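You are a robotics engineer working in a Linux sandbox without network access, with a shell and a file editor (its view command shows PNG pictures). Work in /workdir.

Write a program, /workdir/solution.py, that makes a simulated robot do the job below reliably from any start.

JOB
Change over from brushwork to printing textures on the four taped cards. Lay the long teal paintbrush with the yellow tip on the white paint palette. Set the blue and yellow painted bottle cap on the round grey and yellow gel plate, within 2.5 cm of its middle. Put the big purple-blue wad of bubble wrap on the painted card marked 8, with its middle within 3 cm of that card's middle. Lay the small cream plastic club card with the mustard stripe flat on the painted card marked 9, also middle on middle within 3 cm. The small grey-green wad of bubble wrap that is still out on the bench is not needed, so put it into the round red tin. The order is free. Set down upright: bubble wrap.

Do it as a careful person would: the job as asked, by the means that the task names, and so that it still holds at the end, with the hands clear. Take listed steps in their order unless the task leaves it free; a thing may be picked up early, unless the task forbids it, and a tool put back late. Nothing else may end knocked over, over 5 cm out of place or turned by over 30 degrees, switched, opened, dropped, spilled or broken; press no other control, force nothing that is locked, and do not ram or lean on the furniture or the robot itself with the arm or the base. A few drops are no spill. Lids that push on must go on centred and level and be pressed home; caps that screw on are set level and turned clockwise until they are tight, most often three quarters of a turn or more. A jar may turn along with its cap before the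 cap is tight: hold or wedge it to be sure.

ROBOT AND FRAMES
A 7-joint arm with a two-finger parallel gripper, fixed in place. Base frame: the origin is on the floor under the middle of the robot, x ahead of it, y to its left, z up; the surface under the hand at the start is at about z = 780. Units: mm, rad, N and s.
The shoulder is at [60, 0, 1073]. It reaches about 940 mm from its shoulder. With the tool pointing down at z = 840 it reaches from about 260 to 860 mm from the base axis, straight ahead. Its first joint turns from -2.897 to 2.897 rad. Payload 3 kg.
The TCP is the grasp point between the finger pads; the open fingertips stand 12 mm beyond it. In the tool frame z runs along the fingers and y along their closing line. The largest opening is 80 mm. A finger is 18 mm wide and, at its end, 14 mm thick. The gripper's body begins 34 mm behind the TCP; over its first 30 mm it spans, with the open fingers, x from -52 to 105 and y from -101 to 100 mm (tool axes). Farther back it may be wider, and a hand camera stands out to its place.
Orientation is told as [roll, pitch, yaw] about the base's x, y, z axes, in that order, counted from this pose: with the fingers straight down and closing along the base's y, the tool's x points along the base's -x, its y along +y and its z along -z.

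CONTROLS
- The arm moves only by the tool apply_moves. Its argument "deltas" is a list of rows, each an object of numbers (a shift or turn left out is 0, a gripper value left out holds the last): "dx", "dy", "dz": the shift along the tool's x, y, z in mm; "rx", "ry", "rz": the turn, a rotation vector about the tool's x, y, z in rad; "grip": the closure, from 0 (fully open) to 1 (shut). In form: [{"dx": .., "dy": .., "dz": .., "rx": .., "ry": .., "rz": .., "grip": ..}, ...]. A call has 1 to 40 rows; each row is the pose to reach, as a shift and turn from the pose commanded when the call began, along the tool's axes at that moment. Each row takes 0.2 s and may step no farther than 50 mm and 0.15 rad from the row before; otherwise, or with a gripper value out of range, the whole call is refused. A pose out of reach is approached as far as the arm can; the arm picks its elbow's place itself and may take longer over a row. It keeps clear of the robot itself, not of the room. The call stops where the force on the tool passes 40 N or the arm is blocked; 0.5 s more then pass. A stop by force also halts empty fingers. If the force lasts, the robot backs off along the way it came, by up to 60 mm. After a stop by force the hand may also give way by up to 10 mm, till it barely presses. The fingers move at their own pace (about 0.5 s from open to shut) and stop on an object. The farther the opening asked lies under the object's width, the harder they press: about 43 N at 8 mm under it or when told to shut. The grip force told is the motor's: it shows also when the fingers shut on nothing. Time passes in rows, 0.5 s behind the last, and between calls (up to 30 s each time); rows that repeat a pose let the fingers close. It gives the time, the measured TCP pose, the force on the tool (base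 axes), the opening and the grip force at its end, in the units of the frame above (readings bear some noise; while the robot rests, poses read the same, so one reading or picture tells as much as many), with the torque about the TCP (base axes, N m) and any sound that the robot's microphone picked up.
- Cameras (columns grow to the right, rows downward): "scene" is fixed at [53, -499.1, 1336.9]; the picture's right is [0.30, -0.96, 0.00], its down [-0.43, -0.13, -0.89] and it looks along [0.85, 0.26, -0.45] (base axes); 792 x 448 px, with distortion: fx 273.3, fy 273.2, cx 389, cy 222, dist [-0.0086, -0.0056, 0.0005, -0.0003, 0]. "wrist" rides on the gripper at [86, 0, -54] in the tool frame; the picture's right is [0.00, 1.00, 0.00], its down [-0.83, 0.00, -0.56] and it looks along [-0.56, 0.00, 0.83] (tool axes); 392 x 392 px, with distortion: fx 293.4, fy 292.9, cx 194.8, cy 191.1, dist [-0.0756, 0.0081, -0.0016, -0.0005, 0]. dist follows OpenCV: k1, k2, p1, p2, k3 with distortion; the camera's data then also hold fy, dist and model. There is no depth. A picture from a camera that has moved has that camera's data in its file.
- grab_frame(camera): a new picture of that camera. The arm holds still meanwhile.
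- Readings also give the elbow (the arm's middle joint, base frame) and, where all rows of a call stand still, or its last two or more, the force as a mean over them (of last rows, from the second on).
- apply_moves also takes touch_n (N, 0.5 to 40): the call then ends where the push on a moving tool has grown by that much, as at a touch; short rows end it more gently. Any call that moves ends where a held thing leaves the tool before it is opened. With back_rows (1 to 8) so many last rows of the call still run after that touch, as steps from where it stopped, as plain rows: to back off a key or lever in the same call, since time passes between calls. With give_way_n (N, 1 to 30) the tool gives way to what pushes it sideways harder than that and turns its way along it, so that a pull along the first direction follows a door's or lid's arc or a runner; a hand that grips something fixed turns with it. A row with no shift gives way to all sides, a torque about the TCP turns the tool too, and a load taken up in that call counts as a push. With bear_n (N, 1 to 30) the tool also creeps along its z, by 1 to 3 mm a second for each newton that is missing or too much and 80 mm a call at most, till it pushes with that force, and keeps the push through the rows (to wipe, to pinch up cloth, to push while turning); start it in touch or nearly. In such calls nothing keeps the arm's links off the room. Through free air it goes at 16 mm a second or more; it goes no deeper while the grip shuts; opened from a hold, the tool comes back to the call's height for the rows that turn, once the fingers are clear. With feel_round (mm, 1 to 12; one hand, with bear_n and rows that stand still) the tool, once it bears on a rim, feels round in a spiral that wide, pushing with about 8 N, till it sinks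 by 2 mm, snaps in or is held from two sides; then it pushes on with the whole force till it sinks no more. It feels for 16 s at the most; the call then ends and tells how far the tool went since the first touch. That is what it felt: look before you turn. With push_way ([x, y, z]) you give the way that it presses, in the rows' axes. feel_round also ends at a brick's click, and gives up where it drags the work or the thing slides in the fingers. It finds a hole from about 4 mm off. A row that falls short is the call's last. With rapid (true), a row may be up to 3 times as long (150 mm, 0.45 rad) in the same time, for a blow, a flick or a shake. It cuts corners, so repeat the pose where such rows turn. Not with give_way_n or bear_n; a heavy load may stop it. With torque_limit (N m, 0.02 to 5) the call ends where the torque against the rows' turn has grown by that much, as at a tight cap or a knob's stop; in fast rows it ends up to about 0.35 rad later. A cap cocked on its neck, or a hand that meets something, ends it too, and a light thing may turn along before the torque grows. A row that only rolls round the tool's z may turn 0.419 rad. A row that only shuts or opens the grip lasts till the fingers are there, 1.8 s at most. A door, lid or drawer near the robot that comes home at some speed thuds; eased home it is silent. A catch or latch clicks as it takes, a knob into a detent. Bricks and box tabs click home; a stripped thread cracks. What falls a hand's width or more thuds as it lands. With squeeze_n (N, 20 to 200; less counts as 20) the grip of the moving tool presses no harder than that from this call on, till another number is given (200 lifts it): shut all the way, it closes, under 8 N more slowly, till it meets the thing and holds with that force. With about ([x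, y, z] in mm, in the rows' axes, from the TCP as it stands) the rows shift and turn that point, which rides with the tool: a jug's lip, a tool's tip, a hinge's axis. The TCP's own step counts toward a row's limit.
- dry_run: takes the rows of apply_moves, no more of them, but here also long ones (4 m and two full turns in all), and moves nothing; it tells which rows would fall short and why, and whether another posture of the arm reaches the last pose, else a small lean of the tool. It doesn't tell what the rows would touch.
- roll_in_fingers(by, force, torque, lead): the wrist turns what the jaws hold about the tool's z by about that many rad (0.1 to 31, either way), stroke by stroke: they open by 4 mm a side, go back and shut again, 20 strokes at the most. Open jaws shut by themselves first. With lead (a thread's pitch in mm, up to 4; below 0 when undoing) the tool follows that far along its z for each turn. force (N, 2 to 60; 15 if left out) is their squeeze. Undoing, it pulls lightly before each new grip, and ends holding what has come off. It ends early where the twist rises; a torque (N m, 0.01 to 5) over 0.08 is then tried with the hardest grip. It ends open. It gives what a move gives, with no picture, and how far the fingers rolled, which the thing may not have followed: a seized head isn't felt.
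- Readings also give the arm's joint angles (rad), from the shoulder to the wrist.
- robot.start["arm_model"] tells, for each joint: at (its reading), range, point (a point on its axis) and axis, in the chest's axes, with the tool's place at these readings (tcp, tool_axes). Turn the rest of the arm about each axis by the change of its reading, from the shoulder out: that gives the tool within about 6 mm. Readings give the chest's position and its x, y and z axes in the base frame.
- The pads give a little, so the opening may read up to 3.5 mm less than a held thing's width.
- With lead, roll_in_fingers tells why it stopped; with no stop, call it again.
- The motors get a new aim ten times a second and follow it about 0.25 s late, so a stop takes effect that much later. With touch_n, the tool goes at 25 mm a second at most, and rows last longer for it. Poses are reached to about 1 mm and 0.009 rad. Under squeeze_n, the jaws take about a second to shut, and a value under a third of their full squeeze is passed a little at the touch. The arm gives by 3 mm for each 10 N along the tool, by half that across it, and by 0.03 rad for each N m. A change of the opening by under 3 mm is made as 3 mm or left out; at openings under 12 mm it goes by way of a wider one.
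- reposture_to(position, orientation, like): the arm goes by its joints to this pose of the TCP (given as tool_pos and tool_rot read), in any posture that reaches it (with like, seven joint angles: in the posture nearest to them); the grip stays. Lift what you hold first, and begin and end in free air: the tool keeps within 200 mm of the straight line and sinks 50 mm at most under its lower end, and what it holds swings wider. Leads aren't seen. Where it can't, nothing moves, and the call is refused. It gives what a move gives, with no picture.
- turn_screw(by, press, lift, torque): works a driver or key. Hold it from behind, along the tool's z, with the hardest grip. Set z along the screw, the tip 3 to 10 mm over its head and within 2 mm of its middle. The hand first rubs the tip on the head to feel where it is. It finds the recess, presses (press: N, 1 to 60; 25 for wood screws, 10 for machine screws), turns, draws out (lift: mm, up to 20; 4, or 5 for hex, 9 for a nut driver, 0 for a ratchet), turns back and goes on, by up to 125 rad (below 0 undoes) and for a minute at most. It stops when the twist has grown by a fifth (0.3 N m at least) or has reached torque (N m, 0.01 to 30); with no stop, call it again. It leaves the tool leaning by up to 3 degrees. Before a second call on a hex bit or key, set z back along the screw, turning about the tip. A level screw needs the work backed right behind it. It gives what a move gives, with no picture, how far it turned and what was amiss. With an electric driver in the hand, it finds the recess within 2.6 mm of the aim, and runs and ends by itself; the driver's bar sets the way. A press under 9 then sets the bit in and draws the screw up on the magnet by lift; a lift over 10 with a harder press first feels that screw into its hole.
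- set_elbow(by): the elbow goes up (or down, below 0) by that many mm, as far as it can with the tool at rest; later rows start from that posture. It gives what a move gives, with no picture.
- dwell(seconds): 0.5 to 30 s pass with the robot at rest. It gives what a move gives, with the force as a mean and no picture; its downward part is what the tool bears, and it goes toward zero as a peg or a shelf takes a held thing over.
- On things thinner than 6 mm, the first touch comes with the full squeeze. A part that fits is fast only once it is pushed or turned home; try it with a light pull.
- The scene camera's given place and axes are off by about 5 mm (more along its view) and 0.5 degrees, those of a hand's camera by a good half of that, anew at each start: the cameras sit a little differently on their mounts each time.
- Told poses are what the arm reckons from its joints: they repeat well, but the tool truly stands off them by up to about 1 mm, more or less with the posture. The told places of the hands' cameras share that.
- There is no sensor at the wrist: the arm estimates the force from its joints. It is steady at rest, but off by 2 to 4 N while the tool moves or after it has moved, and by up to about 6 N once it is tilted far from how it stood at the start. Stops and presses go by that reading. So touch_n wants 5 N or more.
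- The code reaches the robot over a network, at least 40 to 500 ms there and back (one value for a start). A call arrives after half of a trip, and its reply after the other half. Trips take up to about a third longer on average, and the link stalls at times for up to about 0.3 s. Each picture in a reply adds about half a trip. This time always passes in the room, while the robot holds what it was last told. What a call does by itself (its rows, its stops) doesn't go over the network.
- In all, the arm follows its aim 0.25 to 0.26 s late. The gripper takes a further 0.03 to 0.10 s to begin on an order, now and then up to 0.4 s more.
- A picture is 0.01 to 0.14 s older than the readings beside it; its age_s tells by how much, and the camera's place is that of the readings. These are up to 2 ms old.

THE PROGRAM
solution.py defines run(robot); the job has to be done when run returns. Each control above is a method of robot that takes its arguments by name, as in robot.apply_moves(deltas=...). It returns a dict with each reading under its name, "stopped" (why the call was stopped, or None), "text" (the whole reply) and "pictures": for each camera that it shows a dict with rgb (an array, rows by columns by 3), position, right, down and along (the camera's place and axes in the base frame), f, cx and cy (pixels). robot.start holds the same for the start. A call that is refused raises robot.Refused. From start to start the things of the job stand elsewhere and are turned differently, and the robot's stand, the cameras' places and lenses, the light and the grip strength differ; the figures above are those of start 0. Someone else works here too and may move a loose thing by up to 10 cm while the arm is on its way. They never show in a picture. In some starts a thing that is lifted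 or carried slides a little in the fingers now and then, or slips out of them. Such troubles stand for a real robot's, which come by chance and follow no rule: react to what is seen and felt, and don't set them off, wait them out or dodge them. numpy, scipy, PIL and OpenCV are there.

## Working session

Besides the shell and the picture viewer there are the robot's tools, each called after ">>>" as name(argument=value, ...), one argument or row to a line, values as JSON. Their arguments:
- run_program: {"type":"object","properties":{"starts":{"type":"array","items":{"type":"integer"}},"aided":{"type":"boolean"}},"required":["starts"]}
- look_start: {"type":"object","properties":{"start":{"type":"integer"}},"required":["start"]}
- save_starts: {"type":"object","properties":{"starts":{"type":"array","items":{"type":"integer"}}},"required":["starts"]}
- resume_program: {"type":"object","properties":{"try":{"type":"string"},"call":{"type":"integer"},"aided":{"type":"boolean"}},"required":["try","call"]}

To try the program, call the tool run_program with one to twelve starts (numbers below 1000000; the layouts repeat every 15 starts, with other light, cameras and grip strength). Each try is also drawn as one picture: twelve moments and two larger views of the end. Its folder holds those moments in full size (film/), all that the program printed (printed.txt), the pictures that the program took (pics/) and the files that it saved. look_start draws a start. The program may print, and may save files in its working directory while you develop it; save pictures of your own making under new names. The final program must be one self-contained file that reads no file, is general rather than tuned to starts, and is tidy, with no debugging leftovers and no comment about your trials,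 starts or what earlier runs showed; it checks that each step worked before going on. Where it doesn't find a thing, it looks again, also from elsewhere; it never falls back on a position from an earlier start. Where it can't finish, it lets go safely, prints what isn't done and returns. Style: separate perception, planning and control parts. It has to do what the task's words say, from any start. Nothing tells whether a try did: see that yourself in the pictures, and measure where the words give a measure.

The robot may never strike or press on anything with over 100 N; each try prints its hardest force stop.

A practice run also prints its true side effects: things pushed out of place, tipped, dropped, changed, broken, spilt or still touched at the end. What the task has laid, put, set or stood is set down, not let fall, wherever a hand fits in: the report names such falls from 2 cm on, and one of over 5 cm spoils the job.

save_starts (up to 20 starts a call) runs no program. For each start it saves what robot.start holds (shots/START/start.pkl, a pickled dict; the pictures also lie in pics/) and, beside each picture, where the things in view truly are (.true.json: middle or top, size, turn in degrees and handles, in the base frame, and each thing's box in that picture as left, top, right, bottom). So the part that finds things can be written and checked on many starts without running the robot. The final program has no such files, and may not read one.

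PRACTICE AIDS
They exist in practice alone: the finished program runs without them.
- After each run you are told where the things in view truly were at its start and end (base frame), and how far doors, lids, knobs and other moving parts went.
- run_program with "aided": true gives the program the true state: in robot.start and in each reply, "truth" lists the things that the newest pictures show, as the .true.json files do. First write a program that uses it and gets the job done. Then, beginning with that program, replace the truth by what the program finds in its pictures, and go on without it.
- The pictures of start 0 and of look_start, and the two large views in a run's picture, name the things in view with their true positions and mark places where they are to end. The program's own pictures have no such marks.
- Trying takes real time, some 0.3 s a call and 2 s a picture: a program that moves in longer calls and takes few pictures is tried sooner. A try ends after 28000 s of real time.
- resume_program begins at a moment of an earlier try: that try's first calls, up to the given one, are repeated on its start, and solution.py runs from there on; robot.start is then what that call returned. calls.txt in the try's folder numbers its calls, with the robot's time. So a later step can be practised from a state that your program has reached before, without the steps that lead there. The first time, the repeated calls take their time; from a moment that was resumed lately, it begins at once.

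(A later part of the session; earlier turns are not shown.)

>>> run_program(
  starts=[125,126,127,128,129,130,131,132,133,134],
)

```text
start 125: the program ran to its end; ended at 553 s after 338 calls; force stops 0; side effects: none; picture: runs/047_start125/film.png
truly, at the start (base frame, mm): round paintbrush middle [682.0, 92.0, 787.0], turned 75.0 degrees; paint palette middle [675.0, 247.0, 788.0], turned -89.0 degrees; large painted bottle cap middle [388.0, 75.0, 784.0], turned -82.0 degrees; round gel plate middle [824.0, 265.0, 784.0], turned -90.0 degrees; blue bubble wrap wad middle [428.0, 163.0, 823.0], turned -88.0 degrees; number 8 card top [825.0, 93.0, 782.0], turned -90.0 degrees; green bubble wrap wad middle [338.0, 375.0, 817.0], turned -140.0 degrees; red scrap tin middle [485.0, -193.0, 819.0], turned -166.0 degrees; plastic club card middle [367.0, 139.0, 797.0], turned -83.0 degrees; number 9 card top [728.0, -62.0, 782.0], turned -90.0 degrees; purple stencil middle [437.0, -219.0, 845.0], turned -149.0 degrees; grey bubble wrap wad middle [499.0, -233.0, 821.0], turned -160.0 degrees; teal pliers middle [476.0, 71.0, 784.0], turned -109.0 degrees; pliers handle middle [493.0, 86.0, 784.0], turned to 4.3 degrees (shut 0.0, open 40.0); washi tape roll middle [380.0, 150.0, 788.0], turned -90.0 degrees; bottom tape strip middle [688.0, 13.0, 783.0], turned -90.0 degrees
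truly, at the end (base frame, mm): round paintbrush middle [677.0, 246.0, 798.0], turned 1.0 degrees; paint palette middle [675.0, 247.0, 788.0], turned -89.0 degrees; large painted bottle cap middle [823.0, 263.0, 791.0], turned 109.0 degrees; round gel plate middle [824.0, 265.0, 784.0], turned -90.0 degrees; blue bubble wrap wad middle [825.0, 93.0, 825.0], turned -87.0 degrees; number 8 card top [825.0, 93.0, 782.0], turned -90.0 degrees; green bubble wrap wad middle [490.0, -170.0, 821.0], turned 136.0 degrees; red scrap tin middle [485.0, -193.0, 819.0], turned -166.0 degrees; plastic club card middle [725.0, -69.0, 783.0], turned 90.0 degrees; number 9 card top [728.0, -62.0, 782.0], turned -90.0 degrees; water mister pump middle [836.0, -209.0, 915.0], slid to -0.0 (shut 0.0, open 6.0); water mister middle [836.0, -209.0, 842.0], turned 110.0 degrees; right tape strip middle [790.0, -134.0, 782.0], turned -90.0 degrees; centre tape strip middle [776.0, 12.0, 782.0], turned -90.0 degrees; painted card sheet middle [771.0, 6.0, 782.0], turned -90.0 degrees; middle tape strip middle [799.0, 16.0, 782.0], turned -90.0 degrees
truly, parts that move: pliers handle turns from 0 (shut) to 40 (open) degrees: 4.3 at the start, 4.3 to 4.3 on the way, 4.3 at the end; punch button slides from 0 (shut) to 4 (open) mm: -0 at the start, -0 to -0 on the way, -0 at the end; water mister pump slides from 0 (shut) to 6 (open) mm: -0 at the start, -0 to -0 on the way, -0 at the end; date stamp handle slides from 0 (shut) to 12 (open) mm: -0 at the start, -0 to -0 on the way, -0 at the end; brayer roller turns from 0 (shut) to 360 (open) degrees: -0.1 at the start, -0.1 to -0.1 on the way, -0.1 at the end
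All five things were seen in their places.

start 126: the program ran to its end; ended at 613 s after 373 calls; force stops 0; side effects: none; picture: runs/047_start126/film.png
truly, at the start (base frame, mm): round paintbrush middle [632.0, 242.0, 787.0], turned 75.0 degrees; paint palette middle [625.0, 397.0, 788.0], turned -89.0 degrees; large painted bottle cap middle [309.0, 536.0, 784.0], turned 149.0 degrees; round gel plate middle [774.0, 415.0, 784.0], turned -90.0 degrees; blue bubble wrap wad middle [440.0, 286.0, 823.0], turned 46.0 degrees; number 8 card top [775.0, 243.0, 782.0], turned -90.0 degrees; green bubble wrap wad middle [346.0, 424.0, 817.0], turned 128.0 degrees; red scrap tin middle [403.0, -83.0, 819.0], turned -54.0 degrees; plastic club card middle [330.0, 287.0, 797.0], turned -90.0 degrees; number 9 card top [678.0, 88.0, 782.0], turned -90.0 degrees; teal pliers middle [421.0, 217.0, 784.0], turned -105.0 degrees; pliers handle middle [437.0, 232.0, 784.0], turned to 4.4 degrees (shut 0.0, open 40.0); grey bubble wrap wad middle [434.0, -55.0, 821.0], turned -48.0 degrees; purple stencil middle [445.0, -117.0, 845.0], turned -38.0 degrees
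truly, at the end (base frame, mm): round paintbrush middle [622.0, 398.0, 798.0], turned 13.0 degrees; paint palette middle [625.0, 397.0, 788.0], turned -88.0 degrees; large painted bottle cap middle [771.0, 415.0, 791.0], turned 29.0 degrees; round gel plate middle [774.0, 416.0, 784.0], turned -90.0 degrees; blue bubble wrap wad middle [778.0, 249.0, 825.0], turned 5.0 degrees; number 8 card top [775.0, 243.0, 782.0], turned -90.0 degrees; green bubble wrap wad middle [377.0, -87.0, 821.0], turned 117.0 degrees; red scrap tin middle [403.0, -83.0, 819.0], turned -54.0 degrees; plastic club card middle [674.0, 85.0, 783.0], turned 90.0 degrees; number 9 card top [678.0, 88.0, 782.0], turned -90.0 degrees; water mister pump middle [786.0, -59.0, 915.0], slid to -0.0 (shut 0.0, open 6.0); water mister middle [786.0, -59.0, 842.0], turned 110.0 degrees; right tape strip middle [740.0, 16.0, 782.0], turned -90.0 degrees; blue paper offcut middle [731.0, -86.0, 782.0], its own corners [[674.0, -55.0, 782.0], [673.0, -123.0, 782.0], [786.0, -123.0, 782.0], [781.0, -30.0, 782.0]], 100% lying open; wooden spool middle [844.0, -68.0, 799.0], turned 25.0 degrees; short flat brush middle [721.0, -104.0, 785.0], turned -158.0 degrees
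truly, parts that move: pliers handle turns from 0 (shut) to 40 (open) degrees: 4.4 at the start, 4.4 to 4.4 on the way, 4.4 at the end; punch button slides from 0 (shut) to 4 (open) mm: -0 at the start, -0 to -0 on the way, -0 at the end; water mister pump slides from 0 (shut) to 6 (open) mm: -0 at the start, -0 to -0 on the way, -0 at the end; front art card turns from 0 (shut) to -138 (open) degrees: 0 at the start, 0 to 0 on the way, 0 at the end; date stamp handle slides from 0 (shut) to 12 (open) mm: -0 at the start, -0 to -0 on the way, -0 at the end; brayer roller turns from 0 (shut) to 360 (open) degrees: -0.1 at the start, -0.1 to -0.1 on the way, -0.1 at the end
purple-blue wad: it crept in the fingers
All five things were seen in their places.

start 127: the program ran to its end; ended at 663 s after 368 calls; force stops 0; side effects: none; picture: runs/047_start127/film.png
truly, at the start (base frame, mm): round paintbrush middle [632.0, 242.0, 787.0], turned 75.0 degrees; paint palette middle [625.0, 396.0, 788.0], turned -89.0 degrees; large painted bottle cap middle [364.0, 501.0, 784.0], turned -18.0 degrees; round gel plate middle [774.0, 415.0, 784.0], turned -90.0 degrees; blue bubble wrap wad middle [458.0, 301.0, 823.0], turned -36.0 degrees; number 8 card top [775.0, 243.0, 782.0], turned -90.0 degrees; green bubble wrap wad middle [227.0, 312.0, 817.0], turned -39.0 degrees; red scrap tin middle [298.0, 137.0, 819.0], turned 94.0 degrees; plastic club card middle [330.0, 287.0, 797.0], turned -90.0 degrees; number 9 card top [678.0, 88.0, 782.0], turned -90.0 degrees; purple stencil middle [280.0, 188.0, 845.0], turned 111.0 degrees; grey bubble wrap wad middle [257.0, 129.0, 821.0], turned 100.0 degrees; teal pliers middle [421.0, 217.0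, 784.0], turned -105.0 degrees; pliers handle middle [437.0, 232.0, 784.0], turned to 4.4 degrees (shut 0.0, open 40.0)
truly, at the end (base frame, mm): round paintbrush middle [625.0, 397.0, 798.0], turned 1.0 degrees; paint palette middle [626.0, 397.0, 788.0], turned -89.0 degrees; large painted bottle cap middle [775.0, 414.0, 791.0], turned 180.0 degrees; round gel plate middle [774.0, 415.0, 784.0], turned -90.0 degrees; blue bubble wrap wad middle [777.0, 244.0, 825.0], turned -21.0 degrees; number 8 card top [775.0, 243.0, 782.0], turned -90.0 degrees; green bubble wrap wad middle [311.0, 133.0, 821.0], turned -118.0 degrees; red scrap tin middle [298.0, 137.0, 819.0], turned 94.0 degrees; plastic club card middle [678.0, 86.0, 783.0], turned 89.0 degrees; number 9 card top [678.0, 88.0, 782.0], turned -90.0 degrees; water mister pump middle [786.0, -59.0, 915.0], slid to -0.0 (shut 0.0, open 6.0); water mister middle [786.0, -59.0, 842.0], turned 110.0 degrees; centre tape strip middle [726.0, 162.0, 782.0], turned -90.0 degrees; painted card sheet middle [721.0, 156.0, 782.0], turned -90.0 degrees; middle tape strip middle [749.0, 166.0, 782.0], turned -90.0 degrees; right tape strip middle [740.0, 16.0, 782.0], turned -90.0 degrees
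truly, parts that move: pliers handle turns from 0 (shut) to 40 (open) degrees: 4.4 at the start, 4.4 to 4.4 on the way, 4.4 at the end; punch button slides from 0 (shut) to 4 (open) mm: -0 at the start, -0 to -0 on the way, -0 at the end; water mister pump slides from 0 (shut) to 6 (open) mm: -0 at the start, -0 to -0 on the way, -0 at the end; front art card turns from 0 (shut) to -138 (open) degrees: 0 at the start, 0 to 0 on the way, 0 at the end; date stamp handle slides from 0 (shut) to 12 (open) mm: -0 at the start, -0 to -0 on the way, -0 at the end; brayer roller turns from 0 (shut) to 360 (open) degrees: -0.1 at the start, -0.1 to -0.1 on the way, -0.1 at the end
club card: the club card is no longer seen where it stood
All five things were seen in their places.

start 128: the program ran to its end; ended at 621 s after 336 calls; force stops 0; side effects: none; picture: runs/047_start128/film.png
truly, at the start (base frame, mm): round paintbrush middle [682.0, 192.0, 787.0], turned 75.0 degrees; paint palette middle [675.0, 347.0, 788.0], turned -89.0 degrees; large painted bottle cap middle [361.0, 383.0, 784.0], turned -153.0 degrees; round gel plate middle [824.0, 365.0, 784.0], turned -90.0 degrees; blue bubble wrap wad middle [524.0, 297.0, 823.0], turned -168.0 degrees; number 8 card top [825.0, 193.0, 782.0], turned -90.0 degrees; green bubble wrap wad middle [304.0, 283.0, 817.0], turned -18.0 degrees; red scrap tin middle [422.0, -3.0, 819.0], turned 59.0 degrees; plastic club card middle [380.0, 237.0, 797.0], turned -90.0 degrees; number 9 card top [728.0, 38.0, 782.0], turned -90.0 degrees; black marker middle [553.0, 402.0, 788.0], turned -137.0 degrees; pliers handle middle [487.0, 182.0, 784.0], turned to 4.4 degrees (shut 0.0, open 40.0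); teal pliers middle [471.0, 167.0, 784.0], turned -105.0 degrees; purple stencil middle [438.0, 49.0, 845.0], turned 75.0 degrees; ochre paint tube cap middle [613.0, 460.0, 799.0], turned 118.0 degrees; white paper scrap middle [604.0, 504.0, 780.0], its own corners [[570.0, 509.0, 780.0], [578.0, 444.0, 780.0], [633.0, 520.0, 780.0], [633.0, 547.0, 780.0]], 100% lying open
truly, at the end (base frame, mm): round paintbrush middle [675.0, 346.0, 798.0], turned 1.0 degrees; paint palette middle [675.0, 347.0, 788.0], turned -89.0 degrees; large painted bottle cap middle [815.0, 366.0, 791.0], turned 57.0 degrees; round gel plate middle [824.0, 366.0, 784.0], turned -90.0 degrees; blue bubble wrap wad middle [818.0, 196.0, 825.0], turned 171.0 degrees; number 8 card top [825.0, 193.0, 782.0], turned -90.0 degrees; green bubble wrap wad middle [431.0, -11.0, 821.0], turned -48.0 degrees; red scrap tin middle [422.0, -3.0, 819.0], turned 59.0 degrees; plastic club card middle [728.0, 34.0, 783.0], turned 90.0 degrees; number 9 card top [728.0, 38.0, 782.0], turned -90.0 degrees; water mister pump middle [836.0, -109.0, 915.0], slid to -0.0 (shut 0.0, open 6.0); water mister middle [836.0, -109.0, 842.0], turned 110.0 degrees; centre tape strip middle [776.0, 112.0, 782.0], turned -90.0 degrees; right tape strip middle [790.0, -34.0, 782.0], turned -90.0 degrees; painted card sheet middle [771.0, 106.0, 782.0], turned -90.0 degrees; middle tape strip middle [799.0, 116.0, 782.0], turned -90.0 degrees
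truly, parts that move: pliers handle turns from 0 (shut) to 40 (open) degrees: 4.4 at the start, 4.4 to 4.4 on the way, 4.4 at the end; punch button slides from 0 (shut) to 4 (open) mm: -0 at the start, -0 to -0 on the way, -0 at the end; water mister pump slides from 0 (shut) to 6 (open) mm: -0 at the start, -0 to -0 on the way, -0 at the end; date stamp handle slides from 0 (shut) to 12 (open) mm: -0 at the start, -0 to -0 on the way, -0 at the end
All five things were seen in their places.

start 129: the program ran to its end; ended at 568 s after 337 calls; force stops 0; side effects: none; picture: runs/047_start129/film.png
truly, at the start (base frame, mm): round paintbrush middle [732.0, 42.0, 787.0], turned 75.0 degrees; paint palette middle [725.0, 196.0, 788.0], turned -89.0 degrees; large painted bottle cap middle [377.0, 206.0, 784.0], turned 141.0 degrees; round gel plate middle [874.0, 215.0, 784.0], turned -90.0 degrees; blue bubble wrap wad middle [577.0, 127.0, 823.0], turned -165.0 degrees; number 8 card top [875.0, 43.0, 782.0], turned -90.0 degrees; green bubble wrap wad middle [495.0, 148.0, 817.0], turned 105.0 degrees; red scrap tin middle [405.0, -256.0, 819.0], turned 7.0 degrees; plastic club card middle [430.0, 87.0, 797.0], turned -90.0 degrees; number 9 card top [778.0, -112.0, 782.0], turned -90.0 degrees; purple stencil middle [455.0, -236.0, 845.0], turned 23.0 degrees; grey bubble wrap wad middle [396.0, -215.0, 821.0], turned 12.0 degrees
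truly, at the end (base frame, mm): round paintbrush middle [724.0, 195.0, 798.0], turned -179.0 degrees; paint palette middle [726.0, 196.0, 788.0], turned -89.0 degrees; large painted bottle cap middle [873.0, 212.0, 791.0], turned -18.0 degrees; round gel plate middle [874.0, 215.0, 784.0], turned -90.0 degrees; blue bubble wrap wad middle [873.0, 39.0, 825.0], turned -176.0 degrees; number 8 card top [875.0, 43.0, 782.0], turned -90.0 degrees; green bubble wrap wad middle [392.0, -278.0, 821.0], turned 172.0 degrees; red scrap tin middle [405.0, -256.0, 819.0], turned 7.0 degrees; plastic club card middle [777.0, -114.0, 783.0], turned 91.0 degrees; number 9 card top [778.0, -112.0, 782.0], turned -90.0 degrees; water mister pump middle [886.0, -259.0, 915.0], slid to -0.0 (shut 0.0, open 6.0); water mister middle [885.0, -259.0, 842.0], turned 110.0 degrees; centre tape strip middle [826.0, -38.0, 782.0], turned -90.0 degrees; right tape strip middle [840.0, -184.0, 782.0], turned -90.0 degrees; painted card sheet middle [821.0, -44.0, 782.0], turned -90.0 degrees; middle tape strip middle [849.0, -34.0, 782.0], turned -90.0 degrees
truly, parts that move: pliers handle turns from 0 (shut) to 40 (open) degrees: 4.4 at the start, 4.4 to 4.4 on the way, 4.4 at the end; punch button slides from 0 (shut) to 4 (open) mm: -0 at the start, -0 to -0 on the way, -0 at the end; water mister pump slides from 0 (shut) to 6 (open) mm: -0 at the start, -0 to -0 on the way, -0 at the end; date stamp handle slides from 0 (shut) to 12 (open) mm: -0 at the start, -0 to -0 on the way, -0 at the end
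All five things were seen in their places.

start 130: the program ran to its end; ended at 703 s after 338 calls; force stops 0; side effects: none; picture: runs/047_start130/film.png
truly, at the start (base frame, mm): round paintbrush middle [732.0, 42.0, 787.0], turned 75.0 degrees; paint palette middle [725.0, 197.0, 788.0], turned -89.0 degrees; large painted bottle cap middle [332.0, 199.0, 784.0], turned -145.0 degrees; round gel plate middle [874.0, 215.0, 784.0], turned -90.0 degrees; blue bubble wrap wad middle [530.0, -121.0, 823.0], turned 171.0 degrees; number 8 card top [875.0, 43.0, 782.0], turned -90.0 degrees; green bubble wrap wad middle [423.0, 231.0, 817.0], turned -95.0 degrees; red scrap tin middle [362.0, -204.0, 819.0], turned -132.0 degrees; plastic club card middle [430.0, 87.0, 797.0], turned -90.0 degrees; number 9 card top [778.0, -112.0, 782.0], turned -90.0 degrees; purple stencil middle [337.0, -252.0, 845.0], turned -115.0 degrees; grey bubble wrap wad middle [396.0, -229.0, 821.0], turned -126.0 degrees; teal pliers middle [521.0, 17.0, 784.0], turned -105.0 degrees; pliers handle middle [537.0, 32.0, 784.0], turned to 4.4 degrees (shut 0.0, open 40.0)
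truly, at the end (base frame, mm): round paintbrush middle [724.0, 198.0, 798.0], turned 1.0 degrees; paint palette middle [726.0, 197.0, 788.0], turned -89.0 degrees; large painted bottle cap middle [873.0, 215.0, 791.0], turned 92.0 degrees; round gel plate middle [874.0, 215.0, 784.0], turned -90.0 degrees; blue bubble wrap wad middle [874.0, 45.0, 825.0], turned 101.0 degrees; number 8 card top [875.0, 43.0, 782.0], turned -90.0 degrees; green bubble wrap wad middle [351.0, -185.0, 821.0], turned -156.0 degrees; red scrap tin middle [362.0, -204.0, 819.0], turned -132.0 degrees; plastic club card middle [775.0, -117.0, 783.0], turned 90.0 degrees; number 9 card top [778.0, -112.0, 782.0], turned -90.0 degrees; water mister pump middle [886.0, -259.0, 915.0], slid to -0.0 (shut 0.0, open 6.0); water mister middle [886.0, -259.0, 842.0], turned 110.0 degrees; centre tape strip middle [826.0, -38.0, 782.0], turned -90.0 degrees; right tape strip middle [840.0, -184.0, 782.0], turned -90.0 degrees; painted card sheet middle [821.0, -44.0, 782.0], turned -90.0 degrees; middle tape strip middle [849.0, -34.0, 782.0], turned -90.0 degrees
truly, parts that move: pliers handle turns from 0 (shut) to 40 (open) degrees: 4.4 at the start, 4.4 to 4.4 on the way, 4.4 at the end; punch button slides from 0 (shut) to 4 (open) mm: -0 at the start, -0 to -0 on the way, -0 at the end; water mister pump slides from 0 (shut) to 6 (open) mm: -0 at the start, -0 to -0 on the way, -0 at the end; date stamp handle slides from 0 (shut) to 12 (open) mm: -0 at the start, -0 to -0 on the way, -0 at the end
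All five things were seen in their places.

start 131: the program ran to its end; ended at 599 s after 338 calls; force stops 0; side effects: none; picture: runs/047_start131/film.png
truly, at the start (base frame, mm): round paintbrush middle [682.0, 192.0, 787.0], turned 75.0 degrees; paint palette middle [675.0, 346.0, 788.0], turned -89.0 degrees; large painted bottle cap middle [378.0, 128.0, 784.0], turned 141.0 degrees; round gel plate middle [824.0, 365.0, 784.0], turned -90.0 degrees; blue bubble wrap wad middle [509.0, 274.0, 823.0], turned 21.0 degrees; number 8 card top [825.0, 193.0, 782.0], turned -90.0 degrees; green bubble wrap wad middle [260.0, 417.0, 817.0], turned -171.0 degrees; red scrap tin middle [379.0, -170.0, 819.0], turned -148.0 degrees; plastic club card middle [380.0, 237.0, 797.0], turned -90.0 degrees; number 9 card top [728.0, 38.0, 782.0], turned -90.0 degrees; pliers handle middle [487.0, 182.0, 784.0], turned to 4.4 degrees (shut 0.0, open 40.0); teal pliers middle [471.0, 167.0, 784.0], turned -105.0 degrees; black marker middle [553.0, 402.0, 788.0], turned -137.0 degrees; ochre paint tube cap middle [613.0, 460.0, 799.0], turned 118.0 degrees
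truly, at the end (base frame, mm): round paintbrush middle [674.0, 346.0, 798.0], turned -179.0 degrees; paint palette middle [676.0, 346.0, 788.0], turned -89.0 degrees; large painted bottle cap middle [826.0, 355.0, 791.0], turned 60.0 degrees; round gel plate middle [824.0, 366.0, 784.0], turned -90.0 degrees; blue bubble wrap wad middle [827.0, 192.0, 825.0], turned 14.0 degrees; number 8 card top [825.0, 193.0, 782.0], turned -90.0 degrees; green bubble wrap wad middle [389.0, -145.0, 821.0], turned 79.0 degrees; red scrap tin middle [379.0, -170.0, 819.0], turned -148.0 degrees; plastic club card middle [726.0, 32.0, 783.0], turned 90.0 degrees; number 9 card top [728.0, 38.0, 782.0], turned -90.0 degrees; water mister pump middle [836.0, -109.0, 915.0], slid to -0.0 (shut 0.0, open 6.0); water mister middle [836.0, -109.0, 842.0], turned 110.0 degrees; right tape strip middle [790.0, -34.0, 782.0], turned -90.0 degrees; centre tape strip middle [776.0, 112.0, 782.0], turned -90.0 degrees; painted card sheet middle [771.0, 106.0, 782.0], turned -90.0 degrees; middle tape strip middle [799.0, 116.0, 782.0], turned -90.0 degrees
truly, parts that move: pliers handle turns from 0 (shut) to 40 (open) degrees: 4.4 at the start, 4.4 to 4.4 on the way, 4.4 at the end; punch button slides from 0 (shut) to 4 (open) mm: -0 at the start, -0 to -0 on the way, -0 at the end; water mister pump slides from 0 (shut) to 6 (open) mm: -0 at the start, -0 to -0 on the way, -0 at the end; date stamp handle slides from 0 (shut) to 12 (open) mm: -0 at the start, -0 to -0 on the way, -0 at the end
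All five things were seen in their places.

start 132: the program ran to its end; ended at 652 s after 366 calls; force stops 0; side effects: none; picture: runs/047_start132/film.png
truly, at the start (base frame, mm): round paintbrush middle [682.0, 92.0, 787.0], turned 75.0 degrees; paint palette middle [675.0, 246.0, 788.0], turned -89.0 degrees; large painted bottle cap middle [327.0, 222.0, 784.0], turned 148.0 degrees; round gel plate middle [824.0, 265.0, 784.0], turned -90.0 degrees; blue bubble wrap wad middle [524.0, 143.0, 823.0], turned 158.0 degrees; number 8 card top [825.0, 93.0, 782.0], turned -90.0 degrees; green bubble wrap wad middle [303.0, 430.0, 817.0], turned 130.0 degrees; red scrap tin middle [425.0, -84.0, 819.0], turned -118.0 degrees; plastic club card middle [380.0, 137.0, 797.0], turned -90.0 degrees; number 9 card top [728.0, -62.0, 782.0], turned -90.0 degrees; pliers handle middle [487.0, 82.0, 784.0], turned to 4.4 degrees (shut 0.0, open 40.0); teal pliers middle [471.0, 67.0, 784.0], turned -105.0 degrees; black marker middle [553.0, 302.0, 788.0], turned -137.0 degrees; grey bubble wrap wad middle [464.0, -100.0, 821.0], turned -112.0 degrees; purple stencil middle [413.0, -137.0, 845.0], turned -101.0 degrees; ochre paint tube cap middle [613.0, 360.0, 799.0], turned 118.0 degrees
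truly, at the end (base frame, mm): round paintbrush middle [678.0, 247.0, 798.0], turned 1.0 degrees; paint palette middle [675.0, 246.0, 788.0], turned -89.0 degrees; large painted bottle cap middle [825.0, 265.0, 791.0], turned -132.0 degrees; round gel plate middle [824.0, 265.0, 784.0], turned -90.0 degrees; blue bubble wrap wad middle [834.0, 98.0, 825.0], turned 176.0 degrees; number 8 card top [825.0, 93.0, 782.0], turned -90.0 degrees; green bubble wrap wad middle [415.0, -62.0, 821.0], turned 61.0 degrees; red scrap tin middle [425.0, -84.0, 819.0], turned -118.0 degrees; plastic club card middle [731.0, -64.0, 783.0], turned 90.0 degrees; number 9 card top [728.0, -62.0, 782.0], turned -90.0 degrees; water mister pump middle [836.0, -209.0, 915.0], slid to -0.0 (shut 0.0, open 6.0); water mister middle [836.0, -209.0, 842.0], turned 110.0 degrees; centre tape strip middle [776.0, 12.0, 782.0], turned -90.0 degrees; right tape strip middle [790.0, -134.0, 782.0], turned -90.0 degrees; middle tape strip middle [799.0, 16.0, 782.0], turned -90.0 degrees; painted card sheet middle [771.0, 6.0, 782.0], turned -90.0 degrees
truly, parts that move: pliers handle turns from 0 (shut) to 40 (open) degrees: 4.4 at the start, 4.4 to 4.4 on the way, 4.4 at the end; punch button slides from 0 (shut) to 4 (open) mm: -0 at the start, -0 to -0 on the way, -0 at the end; water mister pump slides from 0 (shut) to 6 (open) mm: -0 at the start, -0 to -0 on the way, -0 at the end; date stamp handle slides from 0 (shut) to 12 (open) mm: -0 at the start, -0 to -0 on the way, -0 at the end; brayer roller turns from 0 (shut) to 360 (open) degrees: -0.1 at the start, -0.1 to -0.1 on the way, -0.1 at the end
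club card: the club card is no longer seen where it stood
All five things were seen in their places.

start 133: the program ran to its end; ended at 624 s after 380 calls; force stops 0; side effects: none; picture: runs/047_start133/film.png
truly, at the start (base frame, mm): round paintbrush middle [632.0, 92.0, 787.0], turned 75.0 degrees; paint palette middle [625.0, 246.0, 788.0], turned -89.0 degrees; large painted bottle cap middle [358.0, 426.0, 784.0], turned -177.0 degrees; round gel plate middle [774.0, 265.0, 784.0], turned -90.0 degrees; blue bubble wrap wad middle [404.0, -13.0, 823.0], turned 138.0 degrees; number 8 card top [775.0, 93.0, 782.0], turned -90.0 degrees; green bubble wrap wad middle [217.0, 268.0, 817.0], turned 114.0 degrees; red scrap tin middle [380.0, -201.0, 819.0], turned -120.0 degrees; plastic club card middle [330.0, 137.0, 797.0], turned -90.0 degrees; number 9 card top [678.0, -62.0, 782.0], turned -90.0 degrees; purple stencil middle [366.0, -254.0, 845.0], turned -103.0 degrees; grey bubble wrap wad middle [419.0, -218.0, 821.0], turned -114.0 degrees; water mister pump middle [786.0, -209.0, 915.0], slid to -0.0 (shut 0.0, open 6.0)
truly, at the end (base frame, mm): round paintbrush middle [626.0, 247.0, 798.0], turned 1.0 degrees; paint palette middle [625.0, 246.0, 788.0], turned -89.0 degrees; large painted bottle cap middle [773.0, 265.0, 791.0], turned -69.0 degrees; round gel plate middle [774.0, 265.0, 784.0], turned -90.0 degrees; blue bubble wrap wad middle [780.0, 96.0, 825.0], turned -81.0 degrees; number 8 card top [775.0, 93.0, 782.0], turned -90.0 degrees; green bubble wrap wad middle [371.0, -196.0, 821.0], turned 42.0 degrees; red scrap tin middle [380.0, -201.0, 819.0], turned -120.0 degrees; plastic club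 card middle [680.0, -63.0, 783.0], turned 90.0 degrees; number 9 card top [678.0, -62.0, 782.0], turned -90.0 degrees; water mister pump middle [786.0, -209.0, 915.0], slid to -0.0 (shut 0.0, open 6.0); water mister middle [786.0, -209.0, 842.0], turned 110.0 degrees; right tape strip middle [740.0, -134.0, 782.0], turned -90.0 degrees; wooden spool middle [844.0, -218.0, 799.0], turned 25.0 degrees; blue paper offcut middle [731.0, -237.0, 782.0], its own corners [[674.0, -205.0, 782.0], [673.0, -273.0, 782.0], [786.0, -273.0, 782.0], [781.0, -181.0, 782.0]], 100% lying open; short flat brush middle [721.0, -254.0, 785.0], turned -158.0 degrees
truly, parts that move: water mister pump slides from 0 (shut) to 6 (open) mm: -0 at the start, -0 to -0 on the way, -0 at the end; pliers handle turns from 0 (shut) to 40 (open) degrees: 4.4 at the start, 4.4 to 4.4 on the way, 4.4 at the end; punch button slides from 0 (shut) to 4 (open) mm: -0 at the start, -0 to -0 on the way, -0 at the end; front art card turns from 0 (shut) to -138 (open) degrees: 0 at the start, 0 to 0 on the way, 0 at the end; date stamp handle slides from 0 (shut) to 12 (open) mm: -0 at the start, -0 to -0 on the way, -0 at the end; brayer roller turns from 0 (shut) to 360 (open) degrees: -0.1 at the start, -0.1 to -0.1 on the way, -0.1 at the end
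bottle cap: the fingers did not close on it
All five things were seen in their places.

start 134: the program ran to its end; ended at 544 s after 337 calls; force stops 0; side effects: none; picture: runs/047_start134/film.png
truly, at the start (base frame, mm): round paintbrush middle [682.0, 192.0, 787.0], turned 75.0 degrees; paint palette middle [675.0, 347.0, 788.0], turned -89.0 degrees; large painted bottle cap middle [409.0, 168.0, 784.0], turned 94.0 degrees; round gel plate middle [824.0, 365.0, 784.0], turned -90.0 degrees; blue bubble wrap wad middle [412.0, 366.0, 823.0], turned -114.0 degrees; number 8 card top [825.0, 193.0, 782.0], turned -90.0 degrees; green bubble wrap wad middle [457.0, 582.0, 817.0], turned -30.0 degrees; red scrap tin middle [423.0, -24.0, 819.0], turned -79.0 degrees; plastic club card middle [380.0, 237.0, 797.0], turned -90.0 degrees; number 9 card top [728.0, 38.0, 782.0], turned -90.0 degrees; purple stencil middle [446.0, -73.0, 845.0], turned -63.0 degrees; grey bubble wrap wad middle [463.0, -12.0, 821.0], turned -74.0 degrees; teal pliers middle [467.0, 170.0, 784.0], turned -106.0 degrees; pliers handle middle [482.0, 188.0, 784.0], turned to 9.5 degrees (shut 0.0, open 40.0)
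truly, at the end (base frame, mm): round paintbrush middle [677.0, 346.0, 798.0], turned 12.0 degrees; paint palette middle [676.0, 347.0, 788.0], turned -89.0 degrees; large painted bottle cap middle [816.0, 364.0, 791.0], turned -95.0 degrees; round gel plate middle [824.0, 365.0, 784.0], turned -90.0 degrees; blue bubble wrap wad middle [830.0, 194.0, 825.0], turned -86.0 degrees; number 8 card top [825.0, 193.0, 782.0], turned -90.0 degrees; green bubble wrap wad middle [402.0, -18.0, 821.0], turned -61.0 degrees; red scrap tin middle [423.0, -24.0, 819.0], turned -79.0 degrees; plastic club card middle [730.0, 33.0, 783.0], turned 90.0 degrees; number 9 card top [728.0, 38.0, 782.0], turned -90.0 degrees; water mister pump middle [836.0, -109.0, 915.0], slid to -0.0 (shut 0.0, open 6.0); water mister middle [836.0, -109.0, 842.0], turned 110.0 degrees; right tape strip middle [790.0, -34.0, 782.0], turned -90.0 degrees; centre tape strip middle [776.0, 112.0, 782.0], turned -90.0 degrees; painted card sheet middle [771.0, 106.0, 782.0], turned -90.0 degrees; middle tape strip middle [799.0, 116.0, 782.0], turned -90.0 degrees
truly, parts that move: pliers handle turns from 0 (shut) to 40 (open) degrees: 9.5 at the start, 9.5 to 9.5 on the way, 9.5 at the end; punch button slides from 0 (shut) to 4 (open) mm: -0 at the start, -0 to -0 on the way, -0 at the end; water mister pump slides from 0 (shut) to 6 (open) mm: -0 at the start, -0 to -0 on the way, -0 at the end; date stamp handle slides from 0 (shut) to 12 (open) mm: -0 at the start, -0 to -0 on the way, -0 at the end
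All five things were seen in their places.
```

```bash
cd /workdir && cmp solution.py dev/final_v2.py && echo same && python3 -m py_compile solution.py && echo compiles && wc -l solution.py && grep -n "open(\|pickle\|truth\|imwrite\|np.load" solution.py | head; ls runs | tail -20
```

```text
same
compiles
1959 solution.py
045_start105
045_start107
045_start111
045_start112
045_start114
046_start120
046_start121
046_start122
046_start123
046_start124
047_start125
047_start126
047_start127
047_start128
047_start129
047_start130
047_start131
047_start132
047_start133
047_start134
```

View /workdir/runs/047_start134/film.png

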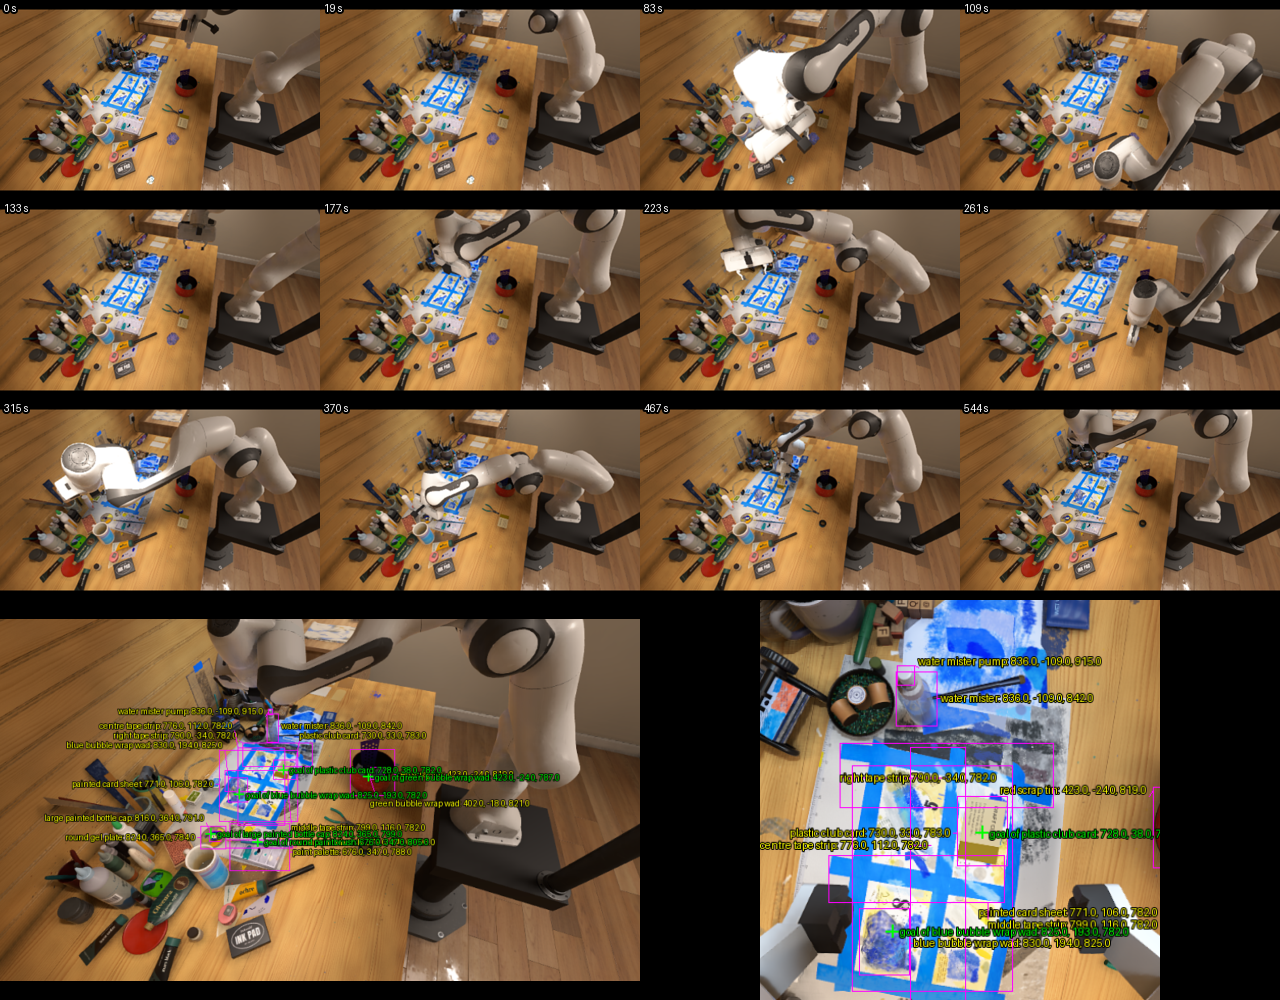

